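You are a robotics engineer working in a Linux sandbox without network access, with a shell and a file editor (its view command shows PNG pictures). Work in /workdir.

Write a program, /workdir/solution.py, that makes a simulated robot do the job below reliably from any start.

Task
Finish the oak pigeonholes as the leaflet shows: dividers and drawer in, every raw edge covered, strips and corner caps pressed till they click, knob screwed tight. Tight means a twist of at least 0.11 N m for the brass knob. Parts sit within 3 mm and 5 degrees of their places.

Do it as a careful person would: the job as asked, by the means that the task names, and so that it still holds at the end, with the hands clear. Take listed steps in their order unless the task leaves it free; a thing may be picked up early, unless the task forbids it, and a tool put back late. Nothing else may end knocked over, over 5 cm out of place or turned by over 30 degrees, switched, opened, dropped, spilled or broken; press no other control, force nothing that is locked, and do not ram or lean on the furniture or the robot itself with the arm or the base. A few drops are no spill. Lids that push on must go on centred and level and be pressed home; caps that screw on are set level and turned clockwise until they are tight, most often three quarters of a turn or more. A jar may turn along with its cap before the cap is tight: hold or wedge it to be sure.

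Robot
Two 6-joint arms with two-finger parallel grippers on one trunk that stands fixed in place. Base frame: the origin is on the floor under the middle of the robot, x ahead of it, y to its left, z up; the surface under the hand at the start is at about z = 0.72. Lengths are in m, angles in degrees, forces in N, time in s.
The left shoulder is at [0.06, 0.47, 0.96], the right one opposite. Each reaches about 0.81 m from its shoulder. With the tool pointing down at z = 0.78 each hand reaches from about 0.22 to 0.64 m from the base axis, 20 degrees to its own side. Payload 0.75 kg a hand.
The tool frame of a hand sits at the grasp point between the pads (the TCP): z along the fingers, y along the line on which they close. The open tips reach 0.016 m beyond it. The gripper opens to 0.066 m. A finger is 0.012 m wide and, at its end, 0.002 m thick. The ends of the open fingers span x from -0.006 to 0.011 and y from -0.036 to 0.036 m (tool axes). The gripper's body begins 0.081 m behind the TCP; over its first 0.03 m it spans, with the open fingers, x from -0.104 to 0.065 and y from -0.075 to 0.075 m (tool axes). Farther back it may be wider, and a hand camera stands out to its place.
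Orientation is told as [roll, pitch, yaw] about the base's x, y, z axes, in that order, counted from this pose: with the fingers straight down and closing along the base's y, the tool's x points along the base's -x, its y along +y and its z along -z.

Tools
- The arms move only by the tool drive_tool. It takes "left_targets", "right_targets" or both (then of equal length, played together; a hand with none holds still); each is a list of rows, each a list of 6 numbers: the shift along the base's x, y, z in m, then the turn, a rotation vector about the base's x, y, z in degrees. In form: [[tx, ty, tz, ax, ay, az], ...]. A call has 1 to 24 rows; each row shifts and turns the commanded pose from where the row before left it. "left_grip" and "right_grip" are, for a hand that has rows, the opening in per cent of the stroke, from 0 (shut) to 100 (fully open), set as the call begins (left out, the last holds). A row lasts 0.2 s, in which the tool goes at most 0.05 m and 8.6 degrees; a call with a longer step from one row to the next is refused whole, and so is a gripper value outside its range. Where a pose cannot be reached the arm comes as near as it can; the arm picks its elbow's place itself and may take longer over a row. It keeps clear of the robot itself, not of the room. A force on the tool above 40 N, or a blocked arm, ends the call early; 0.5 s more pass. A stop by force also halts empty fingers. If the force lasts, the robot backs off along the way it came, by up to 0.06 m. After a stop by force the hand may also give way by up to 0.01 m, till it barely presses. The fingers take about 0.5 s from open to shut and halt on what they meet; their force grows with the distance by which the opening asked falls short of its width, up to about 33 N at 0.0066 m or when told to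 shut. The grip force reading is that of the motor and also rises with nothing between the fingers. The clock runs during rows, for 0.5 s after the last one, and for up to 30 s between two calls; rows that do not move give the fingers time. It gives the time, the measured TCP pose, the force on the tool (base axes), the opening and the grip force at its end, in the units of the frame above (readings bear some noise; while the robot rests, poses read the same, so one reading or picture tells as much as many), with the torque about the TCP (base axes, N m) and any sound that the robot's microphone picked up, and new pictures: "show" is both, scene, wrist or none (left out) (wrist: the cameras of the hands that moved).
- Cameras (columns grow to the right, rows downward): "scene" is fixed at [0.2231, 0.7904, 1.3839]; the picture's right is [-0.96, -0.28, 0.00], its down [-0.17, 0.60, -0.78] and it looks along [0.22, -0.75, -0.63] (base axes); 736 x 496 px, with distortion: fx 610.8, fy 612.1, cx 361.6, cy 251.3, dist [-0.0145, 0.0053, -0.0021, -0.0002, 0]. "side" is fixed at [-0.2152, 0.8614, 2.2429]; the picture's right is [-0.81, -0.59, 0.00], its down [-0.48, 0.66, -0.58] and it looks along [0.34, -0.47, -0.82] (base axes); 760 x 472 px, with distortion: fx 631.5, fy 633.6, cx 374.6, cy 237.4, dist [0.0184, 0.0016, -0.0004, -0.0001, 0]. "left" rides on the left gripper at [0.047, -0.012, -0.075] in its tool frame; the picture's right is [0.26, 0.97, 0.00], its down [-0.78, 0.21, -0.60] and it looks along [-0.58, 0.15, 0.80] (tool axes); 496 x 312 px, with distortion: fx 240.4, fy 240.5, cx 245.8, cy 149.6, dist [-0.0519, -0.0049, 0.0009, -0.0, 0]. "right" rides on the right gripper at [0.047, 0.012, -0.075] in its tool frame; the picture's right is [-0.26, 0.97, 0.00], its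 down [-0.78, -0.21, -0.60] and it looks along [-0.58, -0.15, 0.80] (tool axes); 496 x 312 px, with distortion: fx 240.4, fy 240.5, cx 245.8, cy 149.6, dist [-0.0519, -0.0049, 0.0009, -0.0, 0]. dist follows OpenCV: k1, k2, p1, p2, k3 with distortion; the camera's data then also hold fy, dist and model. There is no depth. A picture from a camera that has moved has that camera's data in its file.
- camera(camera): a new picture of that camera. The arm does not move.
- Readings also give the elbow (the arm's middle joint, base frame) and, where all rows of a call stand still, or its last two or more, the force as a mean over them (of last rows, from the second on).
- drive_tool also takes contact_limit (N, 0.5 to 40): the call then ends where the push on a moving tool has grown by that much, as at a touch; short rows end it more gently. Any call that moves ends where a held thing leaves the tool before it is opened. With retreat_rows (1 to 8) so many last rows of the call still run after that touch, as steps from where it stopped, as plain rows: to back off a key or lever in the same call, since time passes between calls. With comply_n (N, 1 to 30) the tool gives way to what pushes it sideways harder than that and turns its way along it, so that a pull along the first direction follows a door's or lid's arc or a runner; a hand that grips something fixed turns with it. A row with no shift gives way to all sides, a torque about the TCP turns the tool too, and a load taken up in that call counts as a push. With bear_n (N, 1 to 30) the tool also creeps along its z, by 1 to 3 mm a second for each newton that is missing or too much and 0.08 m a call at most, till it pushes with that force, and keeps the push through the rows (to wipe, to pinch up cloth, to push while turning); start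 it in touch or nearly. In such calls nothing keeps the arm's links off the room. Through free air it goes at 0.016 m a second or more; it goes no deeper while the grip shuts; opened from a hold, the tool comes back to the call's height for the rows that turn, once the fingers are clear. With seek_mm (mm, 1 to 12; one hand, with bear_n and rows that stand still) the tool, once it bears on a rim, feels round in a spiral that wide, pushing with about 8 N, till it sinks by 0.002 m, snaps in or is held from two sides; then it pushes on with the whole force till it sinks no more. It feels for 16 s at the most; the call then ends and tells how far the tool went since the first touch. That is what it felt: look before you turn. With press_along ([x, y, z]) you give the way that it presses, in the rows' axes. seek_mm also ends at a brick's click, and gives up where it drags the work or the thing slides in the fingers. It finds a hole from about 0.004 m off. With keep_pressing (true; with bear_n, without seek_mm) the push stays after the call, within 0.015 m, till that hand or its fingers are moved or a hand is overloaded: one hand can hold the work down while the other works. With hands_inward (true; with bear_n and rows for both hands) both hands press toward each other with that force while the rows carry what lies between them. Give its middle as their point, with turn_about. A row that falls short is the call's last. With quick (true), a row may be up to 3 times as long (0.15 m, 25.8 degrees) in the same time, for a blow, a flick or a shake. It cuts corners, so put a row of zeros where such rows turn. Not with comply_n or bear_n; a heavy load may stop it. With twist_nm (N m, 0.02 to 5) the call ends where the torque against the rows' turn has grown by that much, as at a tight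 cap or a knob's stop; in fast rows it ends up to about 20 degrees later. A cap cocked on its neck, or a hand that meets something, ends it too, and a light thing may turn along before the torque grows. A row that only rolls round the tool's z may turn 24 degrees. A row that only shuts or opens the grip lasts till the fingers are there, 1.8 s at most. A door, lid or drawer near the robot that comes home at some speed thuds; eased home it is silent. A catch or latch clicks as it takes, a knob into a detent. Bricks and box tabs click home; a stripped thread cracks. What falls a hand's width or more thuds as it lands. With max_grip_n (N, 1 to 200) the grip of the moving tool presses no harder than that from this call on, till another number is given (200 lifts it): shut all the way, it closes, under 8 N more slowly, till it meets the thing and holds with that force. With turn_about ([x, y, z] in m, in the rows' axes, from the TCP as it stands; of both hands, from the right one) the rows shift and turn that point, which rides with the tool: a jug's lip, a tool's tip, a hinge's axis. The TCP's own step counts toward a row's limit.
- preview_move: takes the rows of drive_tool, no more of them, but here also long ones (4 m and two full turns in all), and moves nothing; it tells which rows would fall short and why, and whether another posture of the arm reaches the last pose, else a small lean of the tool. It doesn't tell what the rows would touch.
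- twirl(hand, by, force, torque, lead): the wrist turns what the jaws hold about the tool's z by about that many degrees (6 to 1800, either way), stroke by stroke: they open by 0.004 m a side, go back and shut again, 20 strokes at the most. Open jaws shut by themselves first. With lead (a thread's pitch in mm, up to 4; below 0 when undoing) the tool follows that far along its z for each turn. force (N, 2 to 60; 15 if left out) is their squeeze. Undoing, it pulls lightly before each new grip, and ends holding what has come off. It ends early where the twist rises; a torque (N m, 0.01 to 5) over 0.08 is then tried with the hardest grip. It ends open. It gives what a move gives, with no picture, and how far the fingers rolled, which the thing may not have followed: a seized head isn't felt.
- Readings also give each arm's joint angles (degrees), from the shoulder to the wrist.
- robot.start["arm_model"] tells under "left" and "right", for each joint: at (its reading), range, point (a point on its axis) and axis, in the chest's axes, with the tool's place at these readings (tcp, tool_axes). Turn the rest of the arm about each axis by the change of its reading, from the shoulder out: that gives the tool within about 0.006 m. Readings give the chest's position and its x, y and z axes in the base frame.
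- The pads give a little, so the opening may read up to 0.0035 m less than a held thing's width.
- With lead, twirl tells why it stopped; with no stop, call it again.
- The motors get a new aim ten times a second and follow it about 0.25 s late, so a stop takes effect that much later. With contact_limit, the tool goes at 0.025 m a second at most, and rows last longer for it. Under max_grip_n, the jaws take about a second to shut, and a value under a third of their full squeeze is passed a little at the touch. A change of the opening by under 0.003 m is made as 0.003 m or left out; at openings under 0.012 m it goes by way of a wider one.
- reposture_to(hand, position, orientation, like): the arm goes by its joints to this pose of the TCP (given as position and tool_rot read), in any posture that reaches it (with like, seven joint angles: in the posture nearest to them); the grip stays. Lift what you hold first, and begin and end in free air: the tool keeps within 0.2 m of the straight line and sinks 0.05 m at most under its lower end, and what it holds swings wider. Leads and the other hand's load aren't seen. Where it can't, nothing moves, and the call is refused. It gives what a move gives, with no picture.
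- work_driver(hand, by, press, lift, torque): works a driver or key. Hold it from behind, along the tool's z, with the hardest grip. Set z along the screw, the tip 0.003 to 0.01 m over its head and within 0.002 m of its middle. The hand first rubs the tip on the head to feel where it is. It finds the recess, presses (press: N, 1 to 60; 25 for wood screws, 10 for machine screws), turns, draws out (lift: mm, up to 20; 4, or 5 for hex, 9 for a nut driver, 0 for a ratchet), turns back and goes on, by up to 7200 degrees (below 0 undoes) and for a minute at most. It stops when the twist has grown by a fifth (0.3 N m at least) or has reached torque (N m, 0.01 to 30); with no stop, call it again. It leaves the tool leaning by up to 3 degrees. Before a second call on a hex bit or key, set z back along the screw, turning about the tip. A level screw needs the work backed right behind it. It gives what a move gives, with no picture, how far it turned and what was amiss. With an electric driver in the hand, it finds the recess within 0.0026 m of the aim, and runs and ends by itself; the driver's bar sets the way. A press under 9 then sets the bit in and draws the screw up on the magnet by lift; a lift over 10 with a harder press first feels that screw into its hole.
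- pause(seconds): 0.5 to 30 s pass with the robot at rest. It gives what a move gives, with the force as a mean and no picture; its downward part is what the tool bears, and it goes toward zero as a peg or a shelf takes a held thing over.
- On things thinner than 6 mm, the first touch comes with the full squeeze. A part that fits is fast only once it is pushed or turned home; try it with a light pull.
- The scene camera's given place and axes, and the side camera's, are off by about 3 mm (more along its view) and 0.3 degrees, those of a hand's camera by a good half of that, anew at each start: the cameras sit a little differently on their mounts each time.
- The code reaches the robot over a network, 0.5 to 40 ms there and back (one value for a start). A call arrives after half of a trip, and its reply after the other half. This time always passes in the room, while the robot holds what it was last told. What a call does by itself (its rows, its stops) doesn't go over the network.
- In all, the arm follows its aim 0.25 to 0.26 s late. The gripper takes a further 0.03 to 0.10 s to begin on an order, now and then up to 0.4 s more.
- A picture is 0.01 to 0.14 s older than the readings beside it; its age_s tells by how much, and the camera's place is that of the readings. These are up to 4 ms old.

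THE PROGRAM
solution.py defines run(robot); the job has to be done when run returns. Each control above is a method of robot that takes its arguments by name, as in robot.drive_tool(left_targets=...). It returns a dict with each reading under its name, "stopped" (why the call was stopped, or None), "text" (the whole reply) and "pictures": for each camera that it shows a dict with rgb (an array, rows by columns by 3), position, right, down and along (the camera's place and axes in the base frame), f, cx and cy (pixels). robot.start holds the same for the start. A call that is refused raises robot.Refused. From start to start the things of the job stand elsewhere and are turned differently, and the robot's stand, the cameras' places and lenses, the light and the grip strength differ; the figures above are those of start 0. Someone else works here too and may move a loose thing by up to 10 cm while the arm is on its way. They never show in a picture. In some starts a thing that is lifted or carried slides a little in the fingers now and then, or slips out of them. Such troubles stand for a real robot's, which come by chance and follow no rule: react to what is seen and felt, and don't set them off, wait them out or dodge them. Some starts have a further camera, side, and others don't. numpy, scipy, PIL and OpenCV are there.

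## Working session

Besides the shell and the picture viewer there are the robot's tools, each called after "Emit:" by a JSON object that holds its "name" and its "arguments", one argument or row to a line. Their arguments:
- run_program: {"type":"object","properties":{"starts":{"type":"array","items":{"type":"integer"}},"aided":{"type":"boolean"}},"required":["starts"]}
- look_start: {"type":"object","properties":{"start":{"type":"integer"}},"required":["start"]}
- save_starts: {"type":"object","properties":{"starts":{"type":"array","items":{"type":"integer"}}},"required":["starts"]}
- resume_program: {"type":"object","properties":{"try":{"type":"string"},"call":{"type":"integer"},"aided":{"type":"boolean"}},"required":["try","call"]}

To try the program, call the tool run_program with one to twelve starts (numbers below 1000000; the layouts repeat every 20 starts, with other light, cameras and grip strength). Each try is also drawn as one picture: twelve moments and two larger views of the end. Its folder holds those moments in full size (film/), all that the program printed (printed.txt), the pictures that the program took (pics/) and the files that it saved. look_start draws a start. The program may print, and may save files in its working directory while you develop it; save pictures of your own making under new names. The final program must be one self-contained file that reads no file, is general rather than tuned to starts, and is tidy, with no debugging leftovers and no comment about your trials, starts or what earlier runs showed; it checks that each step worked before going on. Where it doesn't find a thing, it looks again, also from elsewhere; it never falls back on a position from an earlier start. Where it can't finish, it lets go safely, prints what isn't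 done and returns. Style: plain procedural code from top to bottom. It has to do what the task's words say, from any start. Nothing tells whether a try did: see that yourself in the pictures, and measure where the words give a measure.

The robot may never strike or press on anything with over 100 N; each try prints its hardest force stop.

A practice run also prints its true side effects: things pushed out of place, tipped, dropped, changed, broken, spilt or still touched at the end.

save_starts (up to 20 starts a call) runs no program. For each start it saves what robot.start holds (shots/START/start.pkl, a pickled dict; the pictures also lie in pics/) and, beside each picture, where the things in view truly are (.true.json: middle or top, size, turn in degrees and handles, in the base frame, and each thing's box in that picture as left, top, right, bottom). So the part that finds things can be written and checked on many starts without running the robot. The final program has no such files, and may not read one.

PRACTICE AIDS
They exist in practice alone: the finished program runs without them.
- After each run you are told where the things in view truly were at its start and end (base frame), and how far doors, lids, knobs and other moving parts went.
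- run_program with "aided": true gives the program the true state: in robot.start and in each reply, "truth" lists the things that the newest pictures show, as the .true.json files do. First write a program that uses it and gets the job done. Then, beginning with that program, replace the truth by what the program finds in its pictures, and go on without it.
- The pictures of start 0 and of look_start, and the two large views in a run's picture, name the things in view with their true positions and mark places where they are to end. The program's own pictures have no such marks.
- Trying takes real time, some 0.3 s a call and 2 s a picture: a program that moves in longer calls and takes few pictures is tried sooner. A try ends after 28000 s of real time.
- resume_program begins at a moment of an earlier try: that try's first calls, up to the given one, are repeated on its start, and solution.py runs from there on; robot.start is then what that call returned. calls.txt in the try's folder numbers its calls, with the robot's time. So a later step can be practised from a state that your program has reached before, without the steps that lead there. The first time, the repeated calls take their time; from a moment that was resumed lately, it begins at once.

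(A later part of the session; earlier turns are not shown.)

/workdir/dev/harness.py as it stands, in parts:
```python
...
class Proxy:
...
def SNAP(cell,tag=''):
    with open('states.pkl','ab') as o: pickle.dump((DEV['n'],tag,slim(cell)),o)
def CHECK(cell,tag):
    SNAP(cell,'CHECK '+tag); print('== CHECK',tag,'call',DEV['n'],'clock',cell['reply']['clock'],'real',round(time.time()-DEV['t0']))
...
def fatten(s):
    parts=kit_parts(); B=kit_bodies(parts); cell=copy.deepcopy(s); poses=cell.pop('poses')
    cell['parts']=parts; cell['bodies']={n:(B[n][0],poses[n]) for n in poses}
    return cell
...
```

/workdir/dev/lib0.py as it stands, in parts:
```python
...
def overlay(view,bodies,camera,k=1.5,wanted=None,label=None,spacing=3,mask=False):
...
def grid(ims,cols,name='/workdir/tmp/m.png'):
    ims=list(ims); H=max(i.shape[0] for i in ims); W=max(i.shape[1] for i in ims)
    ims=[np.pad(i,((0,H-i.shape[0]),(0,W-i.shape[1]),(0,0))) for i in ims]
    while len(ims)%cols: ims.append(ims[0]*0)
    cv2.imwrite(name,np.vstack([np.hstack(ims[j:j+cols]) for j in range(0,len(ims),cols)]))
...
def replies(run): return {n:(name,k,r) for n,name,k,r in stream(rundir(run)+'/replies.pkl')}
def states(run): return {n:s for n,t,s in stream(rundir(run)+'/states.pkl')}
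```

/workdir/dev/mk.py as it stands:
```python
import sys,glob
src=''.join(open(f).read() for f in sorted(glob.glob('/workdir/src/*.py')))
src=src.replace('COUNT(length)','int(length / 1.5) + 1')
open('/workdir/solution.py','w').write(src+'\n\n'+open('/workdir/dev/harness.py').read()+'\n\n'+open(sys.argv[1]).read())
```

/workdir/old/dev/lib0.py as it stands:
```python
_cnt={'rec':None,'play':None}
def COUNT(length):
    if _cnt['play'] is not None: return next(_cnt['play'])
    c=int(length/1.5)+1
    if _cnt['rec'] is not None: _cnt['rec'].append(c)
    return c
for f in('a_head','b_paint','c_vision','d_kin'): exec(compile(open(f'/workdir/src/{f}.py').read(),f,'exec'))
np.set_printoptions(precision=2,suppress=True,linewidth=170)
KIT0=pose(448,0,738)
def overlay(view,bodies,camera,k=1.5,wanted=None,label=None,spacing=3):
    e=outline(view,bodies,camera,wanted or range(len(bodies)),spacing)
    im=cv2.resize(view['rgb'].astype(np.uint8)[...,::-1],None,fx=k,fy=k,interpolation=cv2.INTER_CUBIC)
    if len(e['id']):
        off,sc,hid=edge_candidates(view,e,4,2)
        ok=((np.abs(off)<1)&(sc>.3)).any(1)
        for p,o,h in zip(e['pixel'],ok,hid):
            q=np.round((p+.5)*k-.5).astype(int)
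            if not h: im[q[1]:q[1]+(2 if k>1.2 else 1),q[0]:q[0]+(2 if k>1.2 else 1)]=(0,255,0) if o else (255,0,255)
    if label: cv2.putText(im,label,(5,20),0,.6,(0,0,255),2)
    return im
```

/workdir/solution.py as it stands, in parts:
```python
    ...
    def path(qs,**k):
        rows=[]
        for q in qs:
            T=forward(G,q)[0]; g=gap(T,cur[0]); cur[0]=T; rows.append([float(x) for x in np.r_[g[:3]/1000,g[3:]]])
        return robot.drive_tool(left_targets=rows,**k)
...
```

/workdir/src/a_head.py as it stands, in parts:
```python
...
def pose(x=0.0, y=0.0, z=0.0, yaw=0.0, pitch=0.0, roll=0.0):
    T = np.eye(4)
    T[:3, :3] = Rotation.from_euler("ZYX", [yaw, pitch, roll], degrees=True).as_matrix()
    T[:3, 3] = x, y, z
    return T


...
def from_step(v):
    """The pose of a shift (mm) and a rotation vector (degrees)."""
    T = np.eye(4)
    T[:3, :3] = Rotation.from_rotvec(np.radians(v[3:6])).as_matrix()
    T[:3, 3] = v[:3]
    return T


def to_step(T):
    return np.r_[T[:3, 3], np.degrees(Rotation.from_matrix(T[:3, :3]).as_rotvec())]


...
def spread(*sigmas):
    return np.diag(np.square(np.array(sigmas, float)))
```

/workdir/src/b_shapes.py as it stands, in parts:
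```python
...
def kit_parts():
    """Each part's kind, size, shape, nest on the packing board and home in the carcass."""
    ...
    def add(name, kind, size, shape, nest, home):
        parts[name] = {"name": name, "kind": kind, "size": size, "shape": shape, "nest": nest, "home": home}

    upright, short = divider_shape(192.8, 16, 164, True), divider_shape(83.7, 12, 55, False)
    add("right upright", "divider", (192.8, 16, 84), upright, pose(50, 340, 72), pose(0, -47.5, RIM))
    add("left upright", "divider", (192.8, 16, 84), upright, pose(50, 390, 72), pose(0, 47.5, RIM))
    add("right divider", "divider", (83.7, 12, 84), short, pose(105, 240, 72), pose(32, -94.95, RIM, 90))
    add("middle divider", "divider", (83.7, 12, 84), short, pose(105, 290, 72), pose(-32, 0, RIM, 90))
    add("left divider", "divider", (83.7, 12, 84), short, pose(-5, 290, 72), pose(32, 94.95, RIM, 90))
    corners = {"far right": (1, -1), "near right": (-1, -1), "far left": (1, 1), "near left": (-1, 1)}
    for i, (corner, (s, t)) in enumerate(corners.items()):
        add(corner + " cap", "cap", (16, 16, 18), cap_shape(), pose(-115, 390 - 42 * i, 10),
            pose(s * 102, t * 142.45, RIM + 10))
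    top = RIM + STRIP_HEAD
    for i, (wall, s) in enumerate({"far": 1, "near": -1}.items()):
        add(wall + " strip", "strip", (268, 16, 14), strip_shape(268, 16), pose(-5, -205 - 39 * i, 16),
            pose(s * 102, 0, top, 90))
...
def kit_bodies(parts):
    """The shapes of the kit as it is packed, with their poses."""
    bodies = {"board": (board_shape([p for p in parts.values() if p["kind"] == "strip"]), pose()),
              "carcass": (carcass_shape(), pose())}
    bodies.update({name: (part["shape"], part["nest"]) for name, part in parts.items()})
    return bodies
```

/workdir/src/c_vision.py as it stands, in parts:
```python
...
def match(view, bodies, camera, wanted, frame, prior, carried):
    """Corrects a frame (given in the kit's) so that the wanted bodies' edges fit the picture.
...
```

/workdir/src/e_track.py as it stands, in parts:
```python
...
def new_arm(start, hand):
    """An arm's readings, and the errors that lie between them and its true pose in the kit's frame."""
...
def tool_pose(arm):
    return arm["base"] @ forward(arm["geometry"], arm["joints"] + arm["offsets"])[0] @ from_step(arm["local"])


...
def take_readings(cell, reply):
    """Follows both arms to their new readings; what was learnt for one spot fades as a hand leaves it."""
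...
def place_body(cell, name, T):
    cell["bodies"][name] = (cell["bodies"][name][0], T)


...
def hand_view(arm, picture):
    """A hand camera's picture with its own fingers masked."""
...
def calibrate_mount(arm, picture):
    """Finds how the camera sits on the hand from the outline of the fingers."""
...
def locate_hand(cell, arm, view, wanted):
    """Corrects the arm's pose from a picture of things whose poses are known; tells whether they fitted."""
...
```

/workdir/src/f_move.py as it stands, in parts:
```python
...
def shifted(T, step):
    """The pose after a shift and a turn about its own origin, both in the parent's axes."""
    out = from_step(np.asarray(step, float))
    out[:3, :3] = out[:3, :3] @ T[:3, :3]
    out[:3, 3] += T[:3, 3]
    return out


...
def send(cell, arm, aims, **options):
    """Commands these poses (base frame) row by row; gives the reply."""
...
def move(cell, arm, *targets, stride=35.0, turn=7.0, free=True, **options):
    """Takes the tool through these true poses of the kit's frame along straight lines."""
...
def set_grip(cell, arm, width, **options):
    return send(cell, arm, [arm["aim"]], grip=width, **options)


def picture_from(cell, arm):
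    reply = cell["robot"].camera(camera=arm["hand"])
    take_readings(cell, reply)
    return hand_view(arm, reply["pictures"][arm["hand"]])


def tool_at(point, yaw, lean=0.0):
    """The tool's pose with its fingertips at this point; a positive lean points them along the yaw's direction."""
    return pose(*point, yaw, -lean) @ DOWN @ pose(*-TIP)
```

View /workdir/tmp/m.png

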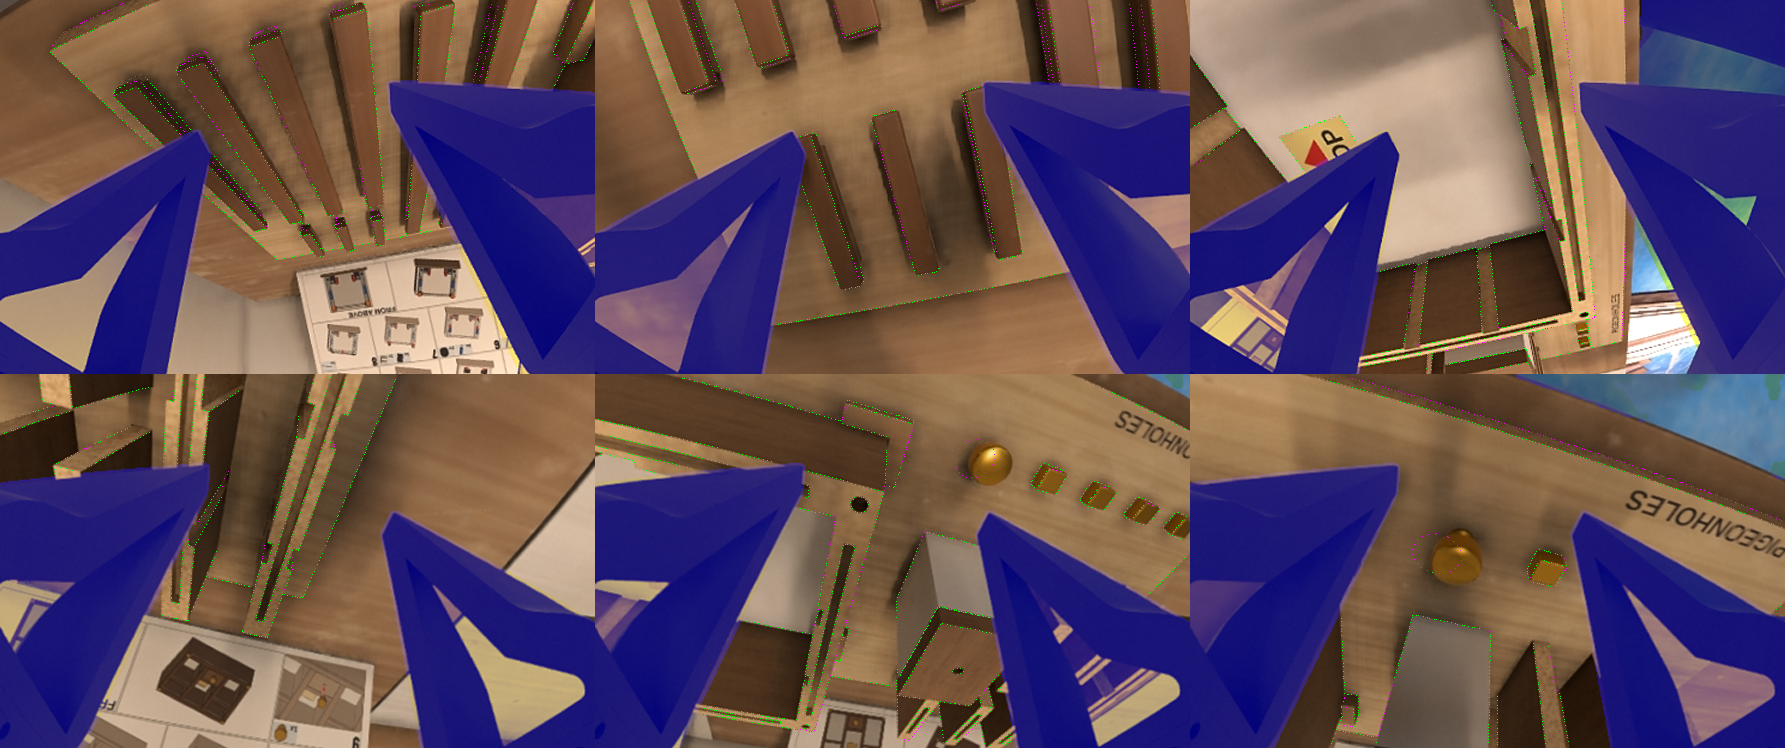

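```bash
cd /workdir; cat > dev/common.py <<'E'
def START(robot):
    parts=kit_parts()
    cell={'robot':Proxy(robot),'reply':robot.start,'parts':parts,'bodies':kit_bodies(parts),'arms':{h:new_arm(robot.start,h) for h in('left','right')}}
    for h,a in cell['arms'].items():
        a['base']=inv(pose(453,-15,738)); calibrate_mount(a,robot.start['pictures'][h])
    return cell
def LOOK(cell,arm,tag=''):
    v=picture_from(cell,arm)
    locate_hand(cell,arm,v,[n for n in cell['bodies'] if n not in(cell['arms']['left']['held'],cell['arms']['right']['held'],'knob','drawer')])
    if arm['held']:
        T=tool_pose(arm); F=T@pose(*TIP)
        step,info,share,count=match(v,cell['bodies'],T@arm['mount'],[arm['held']],F,spread(1,.7,1,1.5,2,1),'bodies')
        print('   in hand',step,round(share,2),count,np.sqrt(np.diag(np.linalg.inv(info+np.linalg.inv(spread(1,.7,1,1.5,2,1))))))
        if share>.4:
            arm['grasp']=pose(*TIP)@from_step(step)@inv(pose(*TIP))@arm['grasp']; place_body(cell,arm['held'],T@arm['grasp'])
    SNAP(cell,tag)
    return v
def PICK(cell,arm,name,depth,yaw=0,lean=0,along=0,gap_=14,up=None):
    P=cell['bodies'][name][1]; part=cell['parts'][name]
    G=P@tool_at((along,0,-depth),yaw,lean); top=G[2,3]
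    move(cell,arm,shifted(G,[0,0,200-top,0,0,0]),grip=part['size'][1]+gap_)
    move(cell,arm,shifted(G,[0,0,depth+35,0,0,0])); LOOK(cell,arm)
    move(cell,arm,shifted(G,[0,0,depth+8,0,0,0]),stride=15)
    move(cell,arm,G,stride=8); LOOK(cell,arm)
    r=set_grip(cell,arm,0); print('grip',arm['width'],r[arm['hand']+'_grasp_force'],gap(tool_pose(arm),G))
    g=inv(tool_pose(arm))@P; print('grasp',to_step(g)); g[1,3]=0
    arm['held']=name; arm['grasp']=g; LOOK(cell,arm)
    move(cell,arm,shifted(tool_pose(arm),[0,0,25,0,0,0]),stride=8); LOOK(cell,arm)
    move(cell,arm,shifted(G,[0,0,(up or 200)-top,0,0,0])); LOOK(cell,arm)
    return G
E
cat > tmp/e1.py <<'E'
exec(open('/workdir/dev/common.py').read())
def show(cell,H,V,rolls,d=30):
    s=1 if H['hand']=='left' else -1
    move(cell,V,tool_at((-130,-s*200,260),s*90,30),tool_at((-130,-s*(d+40),250),s*90,65),grip=66)
    base=tool_at((-130,s*15,262),-s*90,40)
    move(cell,H,tool_at((-130,s*200,280),-s*45,0),base)
    move(cell,V,tool_at((-130,-s*d,250),s*90,65))
    LOOK(cell,H)
    for r in rolls:
        move(cell,H,base@pose(yaw=r)); v=picture_from(cell,V); SNAP(cell)
    move(cell,V,tool_at((-130,-s*260,260),s*45,0))
    move(cell,H,tool_at((-100,s*200,280),0,0))
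def putback(cell,A,G):
    move(cell,A,shifted(G,[0,0,200-G[2,3],0,0,0]),shifted(G,[0,0,30,0,0,0])); LOOK(cell,A)
    T=cell['parts'][A['held']]['nest']@inv(A['grasp'])
    move(cell,A,shifted(T,[0,0,-3,0,0,0]),stride=6,free=False); LOOK(cell,A)
    set_grip(cell,A,A['width']+12); A['held']=None
    move(cell,A,shifted(G,[0,0,30,0,0,0]),stride=10); LOOK(cell,A)
    move(cell,A,shifted(G,[0,0,220-G[2,3],0,0,0]))
def run(robot):
    cell=START(robot); L,R=cell['arms']['left'],cell['arms']['right']
    move(cell,R,tool_at((-80,-260,200),0)); LOOK(cell,R)
    move(cell,L,tool_at((-80,300,200),0)); LOOK(cell,L)
    move(cell,R,tool_at((-60,-200,160),45)); LOOK(cell,R)
    move(cell,L,tool_at((-60,200,160),-45)); LOOK(cell,L)
    CHECK(cell,'cal')
    G=PICK(cell,R,'left divider strip',5)
    show(cell,R,L,[0,45,90]); putback(cell,R,G)
    G=PICK(cell,L,'far right cap',8)
    show(cell,L,R,[0,45]); putback(cell,L,G)
    G=PICK(cell,L,'left divider',20,up=230)
    show(cell,L,R,[0,45,90],d=90)
    CHECK(cell,'end')
E
python3 dev/mk.py tmp/e1.py
```

```text
(no output)
```

Emit:
{"name": "run_program", "arguments": {
  "starts": [3]
}}

```text
start 3: the program crashed; ended at 2 s after 2 calls; force stops 0; side effects: none; picture: runs/006_start3/film.png
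truly, at the start (base frame, m): upright divider middle [0.503, 0.375, 0.768], turned -90.0 degrees; upright divider middle [0.503, 0.325, 0.768], turned -90.0 degrees; short divider middle [0.558, 0.275, 0.768], turned 0.0 degrees; short divider middle [0.448, 0.275, 0.768], turned 0.0 degrees; short divider middle [0.558, 0.225, 0.768], turned 0.0 degrees; little drawer middle [0.443, 0.21, 0.784], turned 0.0 degrees; corner cap middle [0.338, 0.375, 0.739], turned -90.0 degrees; corner cap middle [0.338, 0.333, 0.739], turned -90.0 degrees; corner cap middle [0.338, 0.291, 0.739], turned -90.0 degrees; corner cap middle [0.338, 0.249, 0.739], turned -90.0 degrees; long edge strip middle [0.448, -0.22, 0.747], turned 0.0 degrees; medium edge strip middle [0.398, -0.298, 0.747], turned -90.0 degrees; medium edge strip middle [0.398, -0.376, 0.747], turned -90.0 degrees; long edge strip middle [0.448, -0.259, 0.747], turned 0.0 degrees; medium edge strip middle [0.398, -0.337, 0.747], turned -90.0 degrees; medium edge strip middle [0.398, -0.415, 0.747], turned -90.0 degrees
truly, at the end (base frame, m): upright divider middle [0.503, 0.375, 0.768], turned -90.0 degrees; upright divider middle [0.503, 0.325, 0.768], turned -90.0 degrees; short divider middle [0.558, 0.275, 0.768], turned 0.0 degrees; short divider middle [0.448, 0.275, 0.768], turned 0.0 degrees; short divider middle [0.558, 0.225, 0.768], turned 0.0 degrees; little drawer middle [0.443, 0.21, 0.784], turned 0.0 degrees; corner cap middle [0.338, 0.375, 0.739], turned -90.0 degrees; corner cap middle [0.338, 0.333, 0.739], turned -90.0 degrees; corner cap middle [0.338, 0.291, 0.739], turned -90.0 degrees; corner cap middle [0.338, 0.249, 0.739], turned -90.0 degrees; long edge strip middle [0.448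, -0.22, 0.747], turned 0.0 degrees; medium edge strip middle [0.398, -0.298, 0.747], turned -90.0 degrees; medium edge strip middle [0.398, -0.376, 0.747], turned -90.0 degrees; long edge strip middle [0.448, -0.259, 0.747], turned 0.0 degrees; medium edge strip middle [0.398, -0.337, 0.747], turned -90.0 degrees; medium edge strip middle [0.398, -0.415, 0.747], turned -90.0 degrees
   1 move right [-1.4  1.1 -1.7 -0.4  0.   0. ] None
Traceback (most recent call last):
  File "solution.py", line 790, in run
    move(cell,R,tool_at((-80,-260,200),0)); LOOK(cell,R)
                                            ~~~~^^^^^^^^
  File "<string>", line 8, in LOOK
  File "solution.py", line 720, in picture_from
    take_readings(cell, reply)
    ~~~~~~~~~~~~~^^^^^^^^^^^^^
  File "solution.py", line 546, in take_readings
    tool = read_tool(reply, hand)
  File "solution.py", line 492, in read_tool
    return pose(*np.array(reply[hand + "_position"]) * 1000, *reply[hand + "_tool_rot"][::-1]) @ DOWN
                          ~~~~~^^^^^^^^^^^^^^^^^^^^
KeyError: 'left_position'
```

```bash
cd /workdir; python3 - <<'E'
s=open('/workdir/src/f_move.py').read()
s=s.replace('''    reply = cell["robot"].camera(camera=arm["hand"])
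    take_readings(cell, reply)
''','''    reply = send(cell, arm, [arm["aim"]], show="wrist")
''')
open('/workdir/src/f_move.py','w').write(s)
E
python3 dev/mk.py tmp/e1.py
```

```text
(no output)
```

Emit:
{"name": "run_program", "arguments": {
  "starts": [3]
}}

```text
start 3: the program ran to its end; ended at 147 s after 95 calls; force stops 0; side effects: ph shelf1 is still touched; picture: runs/007_start3/film.png
truly, at the start (base frame, m): upright divider middle [0.503, 0.375, 0.768], turned -90.0 degrees; upright divider middle [0.503, 0.325, 0.768], turned -90.0 degrees; short divider middle [0.558, 0.275, 0.768], turned 0.0 degrees; short divider middle [0.448, 0.275, 0.768], turned 0.0 degrees; short divider middle [0.558, 0.225, 0.768], turned 0.0 degrees; little drawer middle [0.443, 0.21, 0.784], turned 0.0 degrees; corner cap middle [0.338, 0.375, 0.739], turned -90.0 degrees; corner cap middle [0.338, 0.333, 0.739], turned -90.0 degrees; corner cap middle [0.338, 0.291, 0.739], turned -90.0 degrees; corner cap middle [0.338, 0.249, 0.739], turned -90.0 degrees; long edge strip middle [0.448, -0.22, 0.747], turned 0.0 degrees; medium edge strip middle [0.398, -0.298, 0.747], turned -90.0 degrees; medium edge strip middle [0.398, -0.376, 0.747], turned -90.0 degrees; long edge strip middle [0.448, -0.259, 0.747], turned 0.0 degrees; medium edge strip middle [0.398, -0.337, 0.747], turned -90.0 degrees; medium edge strip middle [0.398, -0.415, 0.747], turned -90.0 degrees
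truly, at the end (base frame, m): upright divider middle [0.503, 0.375, 0.768], turned -90.0 degrees; upright divider middle [0.503, 0.325, 0.768], turned -90.0 degrees; short divider middle [0.558, 0.275, 0.768], turned 0.0 degrees; short divider middle [0.322, 0.008, 0.99], turned 153.0 degrees; short divider middle [0.558, 0.225, 0.768], turned 0.0 degrees; little drawer middle [0.443, 0.21, 0.784], turned 0.0 degrees; corner cap middle [0.338, 0.375, 0.739], turned -90.0 degrees; corner cap middle [0.338, 0.333, 0.739], turned -90.0 degrees; corner cap middle [0.338, 0.291, 0.739], turned -90.0 degrees; corner cap middle [0.338, 0.249, 0.739], turned -90.0 degrees; long edge strip middle [0.448, -0.22, 0.747], turned 0.0 degrees; medium edge strip middle [0.398, -0.298, 0.747], turned -90.0 degrees; medium edge strip middle [0.398, -0.376, 0.747], turned -90.0 degrees; long edge strip middle [0.448, -0.259, 0.747], turned 0.0 degrees; medium edge strip middle [0.398, -0.337, 0.747], turned -90.0 degrees; medium edge strip middle [0.398, -0.415, 0.747], turned -90.0 degrees
0.06 -3.5   0.07] 0.97 28 [0.32 0.7  0.71 1.4  1.02 0.84]
   65 move left [0.84 0.53 0.65 0.12 0.02 0.06] None
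   66 hand left [-0.32  0.07 -0.15 -0.02 -0.01 -0.05] 0.61 89
   in hand [ 0.03  0.   -0.19 -0.1  -0.76  0.07] 1.0 19 [0.47 0.7  0.82 1.4  1.29 0.89]
   68 move left [ 1.71 -1.06  2.65 -0.03 -0.62  0.07] None
   69 hand left [-0.02  0.08  0.14 -0.08  0.04  0.06] 0.75 165
   70 move left [-0.74  1.79  0.66 -0.21 -0.15 -0.09] None
   71 move left [ 0.76  1.66 -1.6   0.    0.42  0.35] None
   72 move left [ 1.06  0.89 -0.3  -0.03  0.09  0.33] None
   73 hand left [ 0.04  0.07  0.17  0.01 -0.08 -0.09] 0.94 524
   74 move left [-0.3  -1.11 -0.09  0.2   0.03 -0.49] None
   75 move left [-0.79 -1.32  0.63  0.04 -0.07  0.07] None
   76 hand left [ 0.13  0.36  0.22  0.11 -0.08 -0.07] 0.87 448
grip 10.9 29.4 [-0.8  -1.23  0.2  -0.26  0.09  0.28]
grasp [  2.6    1.23  -4.    -0.43 179.91  -0.42]
   78 hand left [-0.06 -0.05 -0.1  -0.    0.03  0.01] 0.88 198
   in hand [-0.21 -0.16  0.42  0.37 -0.84  0.04] 0.92 110 [0.24 0.41 0.33 1.11 0.45 0.14]
   79 move left [-0.35  0.41 -0.7  -0.02  0.31  0.24] None
   80 hand left [0.12 0.23 0.09 0.   0.   0.04] 0.91 270
   in hand [-0.07 -0.04  0.04  0.28 -0.28 -0.02] 0.9 106 [0.28 0.4  0.36 1.13 0.6  0.16]
   81 move left [ 0.26  0.85  1.57  0.18 -0.05 -0.33] None
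   82 hand left [-0.13 -0.12 -0.   -0.    0.01  0.05] 0.97 385
   in hand [-0.04  0.01  0.05  0.09  0.1  -0.03] 0.92 91 [0.35 0.4  0.49 1.15 0.59 0.15]
   83 move right [ 0.44 -0.74 -1.66 -0.14  0.49  0.08] None
   84 move left [ 2.29  0.65 -2.91  0.27  0.33  0.04] None
   85 move right [ 0.54 -0.88 -0.13 -0.17  0.13  0.13] None
   86 hand left [ 0.1   0.05  0.18 -0.01 -0.08 -0.01] 0.91 437
   in hand [-0.06 -0.11 -0.08  0.3  -0.16  0.08] 0.86 104 [0.27 0.4  0.36 1.12 0.54 0.16]
   87 move left [ 0.91 -0.38  0.35 -0.14 -0.03  0.  ] None
   89 move left [-1.05  0.07 -0.57  0.14  0.01  0.05] None
   91 move left [-2.57 -2.02 -0.96  0.39  0.68 -0.63] None
   93 move right [ 0.34  0.42  1.17 -0.01 -0.41  0.28] None
  * 94 drive_tool ['left hand out of reach, approached as far as the arm can: row 5 (row 5: joint 6 at its end (1 is at the shoulder); short by 0.009 m and 7.0 degrees)']
  * 95 drive_tool ['left hand out of reach, approached as far as the arm can: row 1 (row 1: joint 6 at its end (1 is at the shoulder); short by 0.007 m and 6.0 degrees)']
   95 move left [ -30.62 -152.97  -14.56    1.1    50.86  143.13] None
== CHECK end call 95 clock 147.2 real 180
```

```bash
cd /workdir; head -150 runs/007_start3/printed.txt; cat > dev/view.py <<'E'
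import sys; sys.path.insert(0,'/workdir/dev')
from lib0 import *
run=sys.argv[1]; k=float(sys.argv[2]); cols=int(sys.argv[3]); Rp=replies(run); S=states(run); ims=[]
args=sys.argv[4:]
crop=None
if args and args[0].startswith('crop='): crop=[int(x) for x in args.pop(0)[5:].split(',')]
ids=[]
for a in args:
    raw=a.endswith('r'); a=a.rstrip('r')
    if '-' in a:
        lo,hi=map(int,a.split('-')); ids+=[(n,raw) for n in sorted(Rp) if lo<=n<=hi and Rp[n][2]['pictures']]
    else: ids.append((int(a),raw))
for n,raw in ids:
    for h,p in Rp[n][2]['pictures'].items():
        if raw or n not in S or h not in('left','right'):
            im=cv2.resize(p['rgb'][...,::-1],None,fx=k,fy=k,interpolation=cv2.INTER_CUBIC)
        else:
            c=fatten(S[n]); a=c['arms'][h]
            im=overlay(hand_view(a,p),c['bodies'],tool_pose(a)@a['mount'],k)
        if crop: im=im[int(crop[1]*k):int(crop[3]*k),int(crop[0]*k):int(crop[2]*k)].copy()
        cv2.putText(im,f'{n}{h[0]}',(5,20),0,.6,(0,0,255),2); ims.append(im)
grid(ims,cols)
E
python3 dev/view.py 007 0.7 5 1-95r
```

```text
   1 move right [-1.4  1.1 -1.7 -0.4  0.   0. ] None
   2 hand right [-0.39  3.43  0.4   1.88 -1.1   1.16] 0.82 445
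   3 move left [ 0.5  0.1 -2.4  0.2  0.3 -0. ] None
   4 hand left [-1.42  0.6  -1.66  0.48 -0.22 -1.56] 0.97 676
   5 move right [ 1.8   0.   -1.04 -0.15  0.26 -0.06] None
   6 hand right [-0.62  0.54 -0.78 -0.02  0.14  0.13] 0.82 828
   7 move left [-0.06  0.63  0.98  0.   -0.06  0.23] None
   8 hand left [ 0.23 -0.47  0.07 -0.13 -0.22  0.06] 0.94 979
== CHECK cal call 8 clock 11.6 real 13
   9 move right [-0.15 -1.98  1.49 -0.03 -0.08 -0.02] None
   10 move right [ 0.95  0.39  0.27 -0.03 -0.31 -0.  ] None
   11 hand right [-0.05  0.37  0.12 -0.03 -0.02 -0.01] 0.68 217
   12 move right [-0.22  1.4   0.81  0.32  0.07  0.05] None
   13 move right [-0.07 -0.34 -0.5  -0.2   0.15  0.01] None
   14 hand right [ 0.17  0.28 -0.41 -0.02 -0.03  0.02] 0.64 222
grip 10.9 28.9 [-0.55 -0.73 -0.91 -0.31  0.04  0.07]
grasp [  2.84   0.79   9.89  -0.11 179.96  -0.49]
   16 hand right [ 0.18 -0.19  0.14 -0.01  0.03  0.04] 0.64 195
   in hand [-0.23  0.14 -0.03  0.05  0.13 -0.35] 0.62 24 [0.27 0.21 0.77 1.45 1.19 0.32]
   17 move right [-1.   -0.59 -3.21 -0.18  0.21 -0.05] None
   18 hand right [-0.16  0.02  0.13  0.01 -0.05  0.01] 0.64 203
   in hand [ 0.02 -0.14 -0.   -0.03 -0.04  0.21] 1.0 39 [0.27 0.2  0.77 1.45 1.18 0.3 ]
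   19 move right [-1.34  1.49  0.53  0.25  0.    0.33] None
   20 hand right [-0.15 -0.24 -0.02  0.04  0.04 -0.06] 0.79 89
   in hand [-0.02 -0.03 -0.03  0.01  0.07 -0.13] 1.0 22 [0.81 0.23 0.81 1.45 1.49 0.44]
   21 move left [-0.73 -0.51 -1.8   0.19 -0.13 -0.32] None
   22 move right [ 2.09 -2.16 -0.73 -0.34  0.2  -0.62] None
   23 move left [ 0.57  0.15  0.46 -0.09  0.19  0.2 ] None
   24 hand right [-0.71  0.35 -0.66 -0.31  0.22  0.15] 0.93 375
   in hand [-0.   -0.07 -0.03 -0.02 -0.12  0.14] 0.63 19 [1.   0.26 0.96 1.49 1.85 0.47]
   25 move right [ 1.01  0.38  1.29  0.26 -0.24  0.42] None
   27 move right [-0.93  0.13 -0.35  0.1  -0.23 -0.03] None
   29 move right [-0.8   0.57 -0.55 -0.23  0.03 -0.02] None
   31 move left [-0.6  -1.16 -0.78 -0.09  0.23 -0.11] None
   32 move right [-0.25 -0.73  2.78  0.31 -0.24 -0.16] None
   33 move right [ 1.1  -0.66 -0.55 -0.04  0.04 -0.12] None
   34 hand right [-0.1   0.01  0.04 -0.01 -0.03 -0.05] 0.74 225
   in hand [0.04 0.04 0.05 0.04 0.06 0.02] 1.0 38 [0.81 0.21 0.81 1.45 1.48 0.36]
   35 move right [ 0.4   0.52  2.47  0.14  0.09 -0.03] None
   36 hand right [-0.11 -0.04 -0.36 -0.06 -0.02  0.05] 0.64 195
   in hand [-0.03  0.15  0.04  0.08  0.13 -0.25] 0.59 23 [0.81 0.22 0.81 1.45 1.48 0.37]
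   38 move right [-0.88  0.85 -2.15 -0.19  0.3   0.05] None
   39 hand right [ 0.23  0.15  0.26 -0.    0.   -0.02] 0.65 217
   40 move right [-0.88  1.53  0.69  0.14 -0.14  0.19] None
   41 move left [ 0.11  0.55  3.4   0.14 -0.67 -0.4 ] None
   42 move left [-0.99 -0.64 -3.31 -0.08  0.52  0.46] None
   43 hand left [-0.82 -0.9   0.21 -0.07  0.14  0.21] 0.77 184
   44 move left [-0.6  -0.01 -0.48  0.07  0.12 -0.39] None
   45 move left [-1.03  0.6  -0.22  0.2   0.31  0.13] None
   46 hand left [ 0.18 -0.64 -0.22 -0.06 -0.02  0.03] 0.69 125
grip 14.4 29.3 [-1.3   0.31 -0.49  0.11  0.17  0.2 ]
grasp [  2.08  -0.32   7.32  -0.31 179.83   0.17]
   48 hand left [-0.05 -0.18  0.01 -0.05  0.01 -0.01] 0.63 93
   in hand [-0.18 -0.    0.33  0.18  1.56 -0.16] 1.0 19 [0.52 0.7  0.79 1.38 1.27 0.89]
   49 move left [ 3.09 -0.9   2.47 -0.29 -0.66  0.16] None
   50 hand left [ 0.03  0.21  0.09 -0.01 -0.03 -0.03] 0.66 115
   in hand [-0.72 -0.01  1.22  0.34 -0.54 -0.25] 0.86 25 [0.37 0.7  0.69 1.38 1.02 0.85]
   51 move left [-0.62  0.15  0.68 -0.1   0.09 -0.23] None
   52 hand left [ 0.2   0.3  -0.42  0.02  0.04  0.02] 0.94 107
   in hand [-0.24 -0.01  0.86 -0.06  0.16  0.02] 0.97 28 [0.41 0.7  0.72 1.37 1.09 0.87]
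   53 move right [ 0.81 -1.54 -1.4  -0.3   0.19  0.25] None
   54 move left [ 1.87  2.16 -2.31  0.44 -0.06  0.43] None
   55 move right [-0.67  0.91 -0.7  -0.27  0.07 -0.24] None
   56 hand left [-0.45  0.06 -0.32 -0.12 -0.07 -0.1 ] 0.93 633
   in hand [-0.41  0.   -0.09  0.05  3.93 -0.03] 1.0 28 [0.44 0.7  0.69 1.35 1.04 0.88]
   57 move left [ 0.44 -0.25 -0.36 -0.16  0.04 -0.22] None
   59 move left [-0.24 -0.43  0.88  0.07  0.1   0.16] None
   61 move right [-0.16  0.62  0.99 -0.02 -0.27  0.09] None
   62 move left [-2.33 -1.42 -0.28  0.12  0.13 -0.39] None
   63 move left [-1.65  0.3   0.    0.05 -0.01 -0.04] None
   64 hand left [-0.05 -0.37  0.24 -0.02  0.04  0.08] 0.72 121
   in hand [ 0.22 -0.    0.47 -0.06 -3.5   0.07] 0.97 28 [0.32 0.7  0.71 1.4  1.02 0.84]
   65 move left [0.84 0.53 0.65 0.12 0.02 0.06] None
   66 hand left [-0.32  0.07 -0.15 -0.02 -0.01 -0.05] 0.61 89
   in hand [ 0.03  0.   -0.19 -0.1  -0.76  0.07] 1.0 19 [0.47 0.7  0.82 1.4  1.29 0.89]
   68 move left [ 1.71 -1.06  2.65 -0.03 -0.62  0.07] None
   69 hand left [-0.02  0.08  0.14 -0.08  0.04  0.06] 0.75 165
   70 move left [-0.74  1.79  0.66 -0.21 -0.15 -0.09] None
   71 move left [ 0.76  1.66 -1.6   0.    0.42  0.35] None
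   72 move left [ 1.06  0.89 -0.3  -0.03  0.09  0.33] None
   73 hand left [ 0.04  0.07  0.17  0.01 -0.08 -0.09] 0.94 524
   74 move left [-0.3  -1.11 -0.09  0.2   0.03 -0.49] None
   75 move left [-0.79 -1.32  0.63  0.04 -0.07  0.07] None
   76 hand left [ 0.13  0.36  0.22  0.11 -0.08 -0.07] 0.87 448
grip 10.9 29.4 [-0.8  -1.23  0.2  -0.26  0.09  0.28]
grasp [  2.6    1.23  -4.    -0.43 179.91  -0.42]
   78 hand left [-0.06 -0.05 -0.1  -0.    0.03  0.01] 0.88 198
   in hand [-0.21 -0.16  0.42  0.37 -0.84  0.04] 0.92 110 [0.24 0.41 0.33 1.11 0.45 0.14]
   79 move left [-0.35  0.41 -0.7  -0.02  0.31  0.24] None
   80 hand left [0.12 0.23 0.09 0.   0.   0.04] 0.91 270
   in hand [-0.07 -0.04  0.04  0.28 -0.28 -0.02] 0.9 106 [0.28 0.4  0.36 1.13 0.6  0.16]
   81 move left [ 0.26  0.85  1.57  0.18 -0.05 -0.33] None
   82 hand left [-0.13 -0.12 -0.   -0.    0.01  0.05] 0.97 385
   in hand [-0.04  0.01  0.05  0.09  0.1  -0.03] 0.92 91 [0.35 0.4  0.49 1.15 0.59 0.15]
   83 move right [ 0.44 -0.74 -1.66 -0.14  0.49  0.08] None
   84 move left [ 2.29  0.65 -2.91  0.27  0.33  0.04] None
   85 move right [ 0.54 -0.88 -0.13 -0.17  0.13  0.13] None
   86 hand left [ 0.1   0.05  0.18 -0.01 -0.08 -0.01] 0.91 437
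   in hand [-0.06 -0.11 -0.08  0.3  -0.16  0.08] 0.86 104 [0.27 0.4  0.36 1.12 0.54 0.16]
   87 move left [ 0.91 -0.38  0.35 -0.14 -0.03  0.  ] None
   89 move left [-1.05  0.07 -0.57  0.14  0.01  0.05] None
   91 move left [-2.57 -2.02 -0.96  0.39  0.68 -0.63] None
   93 move right [ 0.34  0.42  1.17 -0.01 -0.41  0.28] None
  * 94 drive_tool ['left hand out of reach, approached as far as the arm can: row 5 (row 5: joint 6 at its end (1 is at the shoulder); short by 0.009 m and 7.0 degrees)']
  * 95 drive_tool ['left hand out of reach, approached as far as the arm can: row 1 (row 1: joint 6 at its end (1 is at the shoulder); short by 0.007 m and 6.0 degrees)']
   95 move left [ -30.62 -152.97  -14.56    1.1    50.86  143.13] None
== CHECK end call 95 clock 147.2 real 180
```

View /workdir/tmp/m.png

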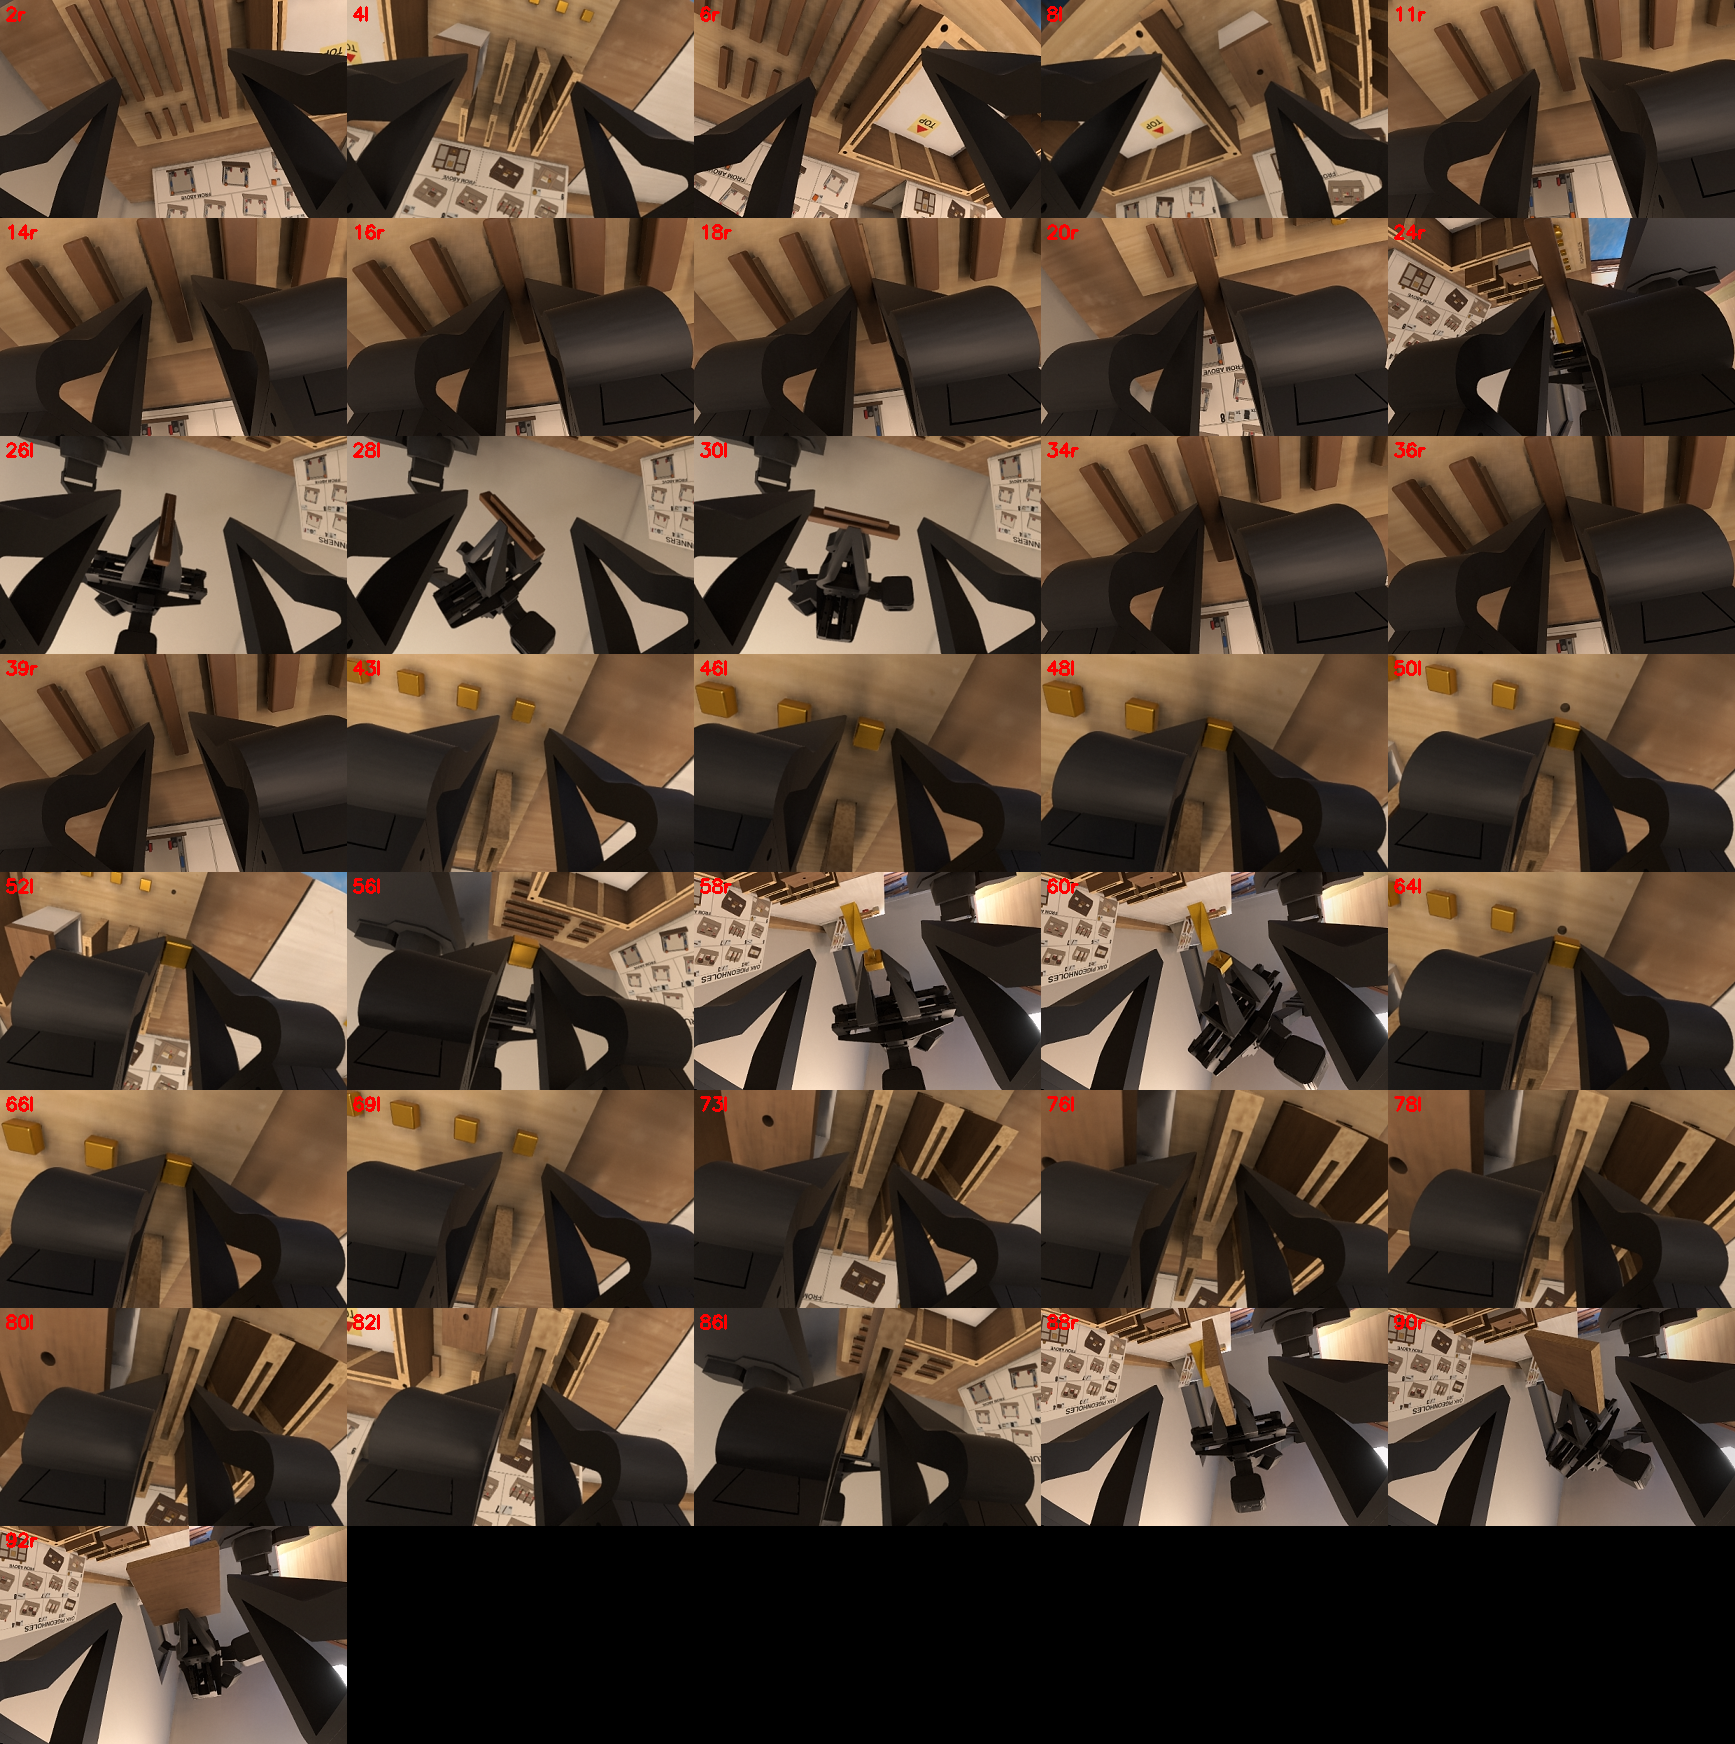

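```bash
cd /workdir; python3 dev/view.py 007 3 3 crop=150,10,350,190 26r 28r 30r 58r 60r 88r 90r 92r 30
```

```text
(no output)
```

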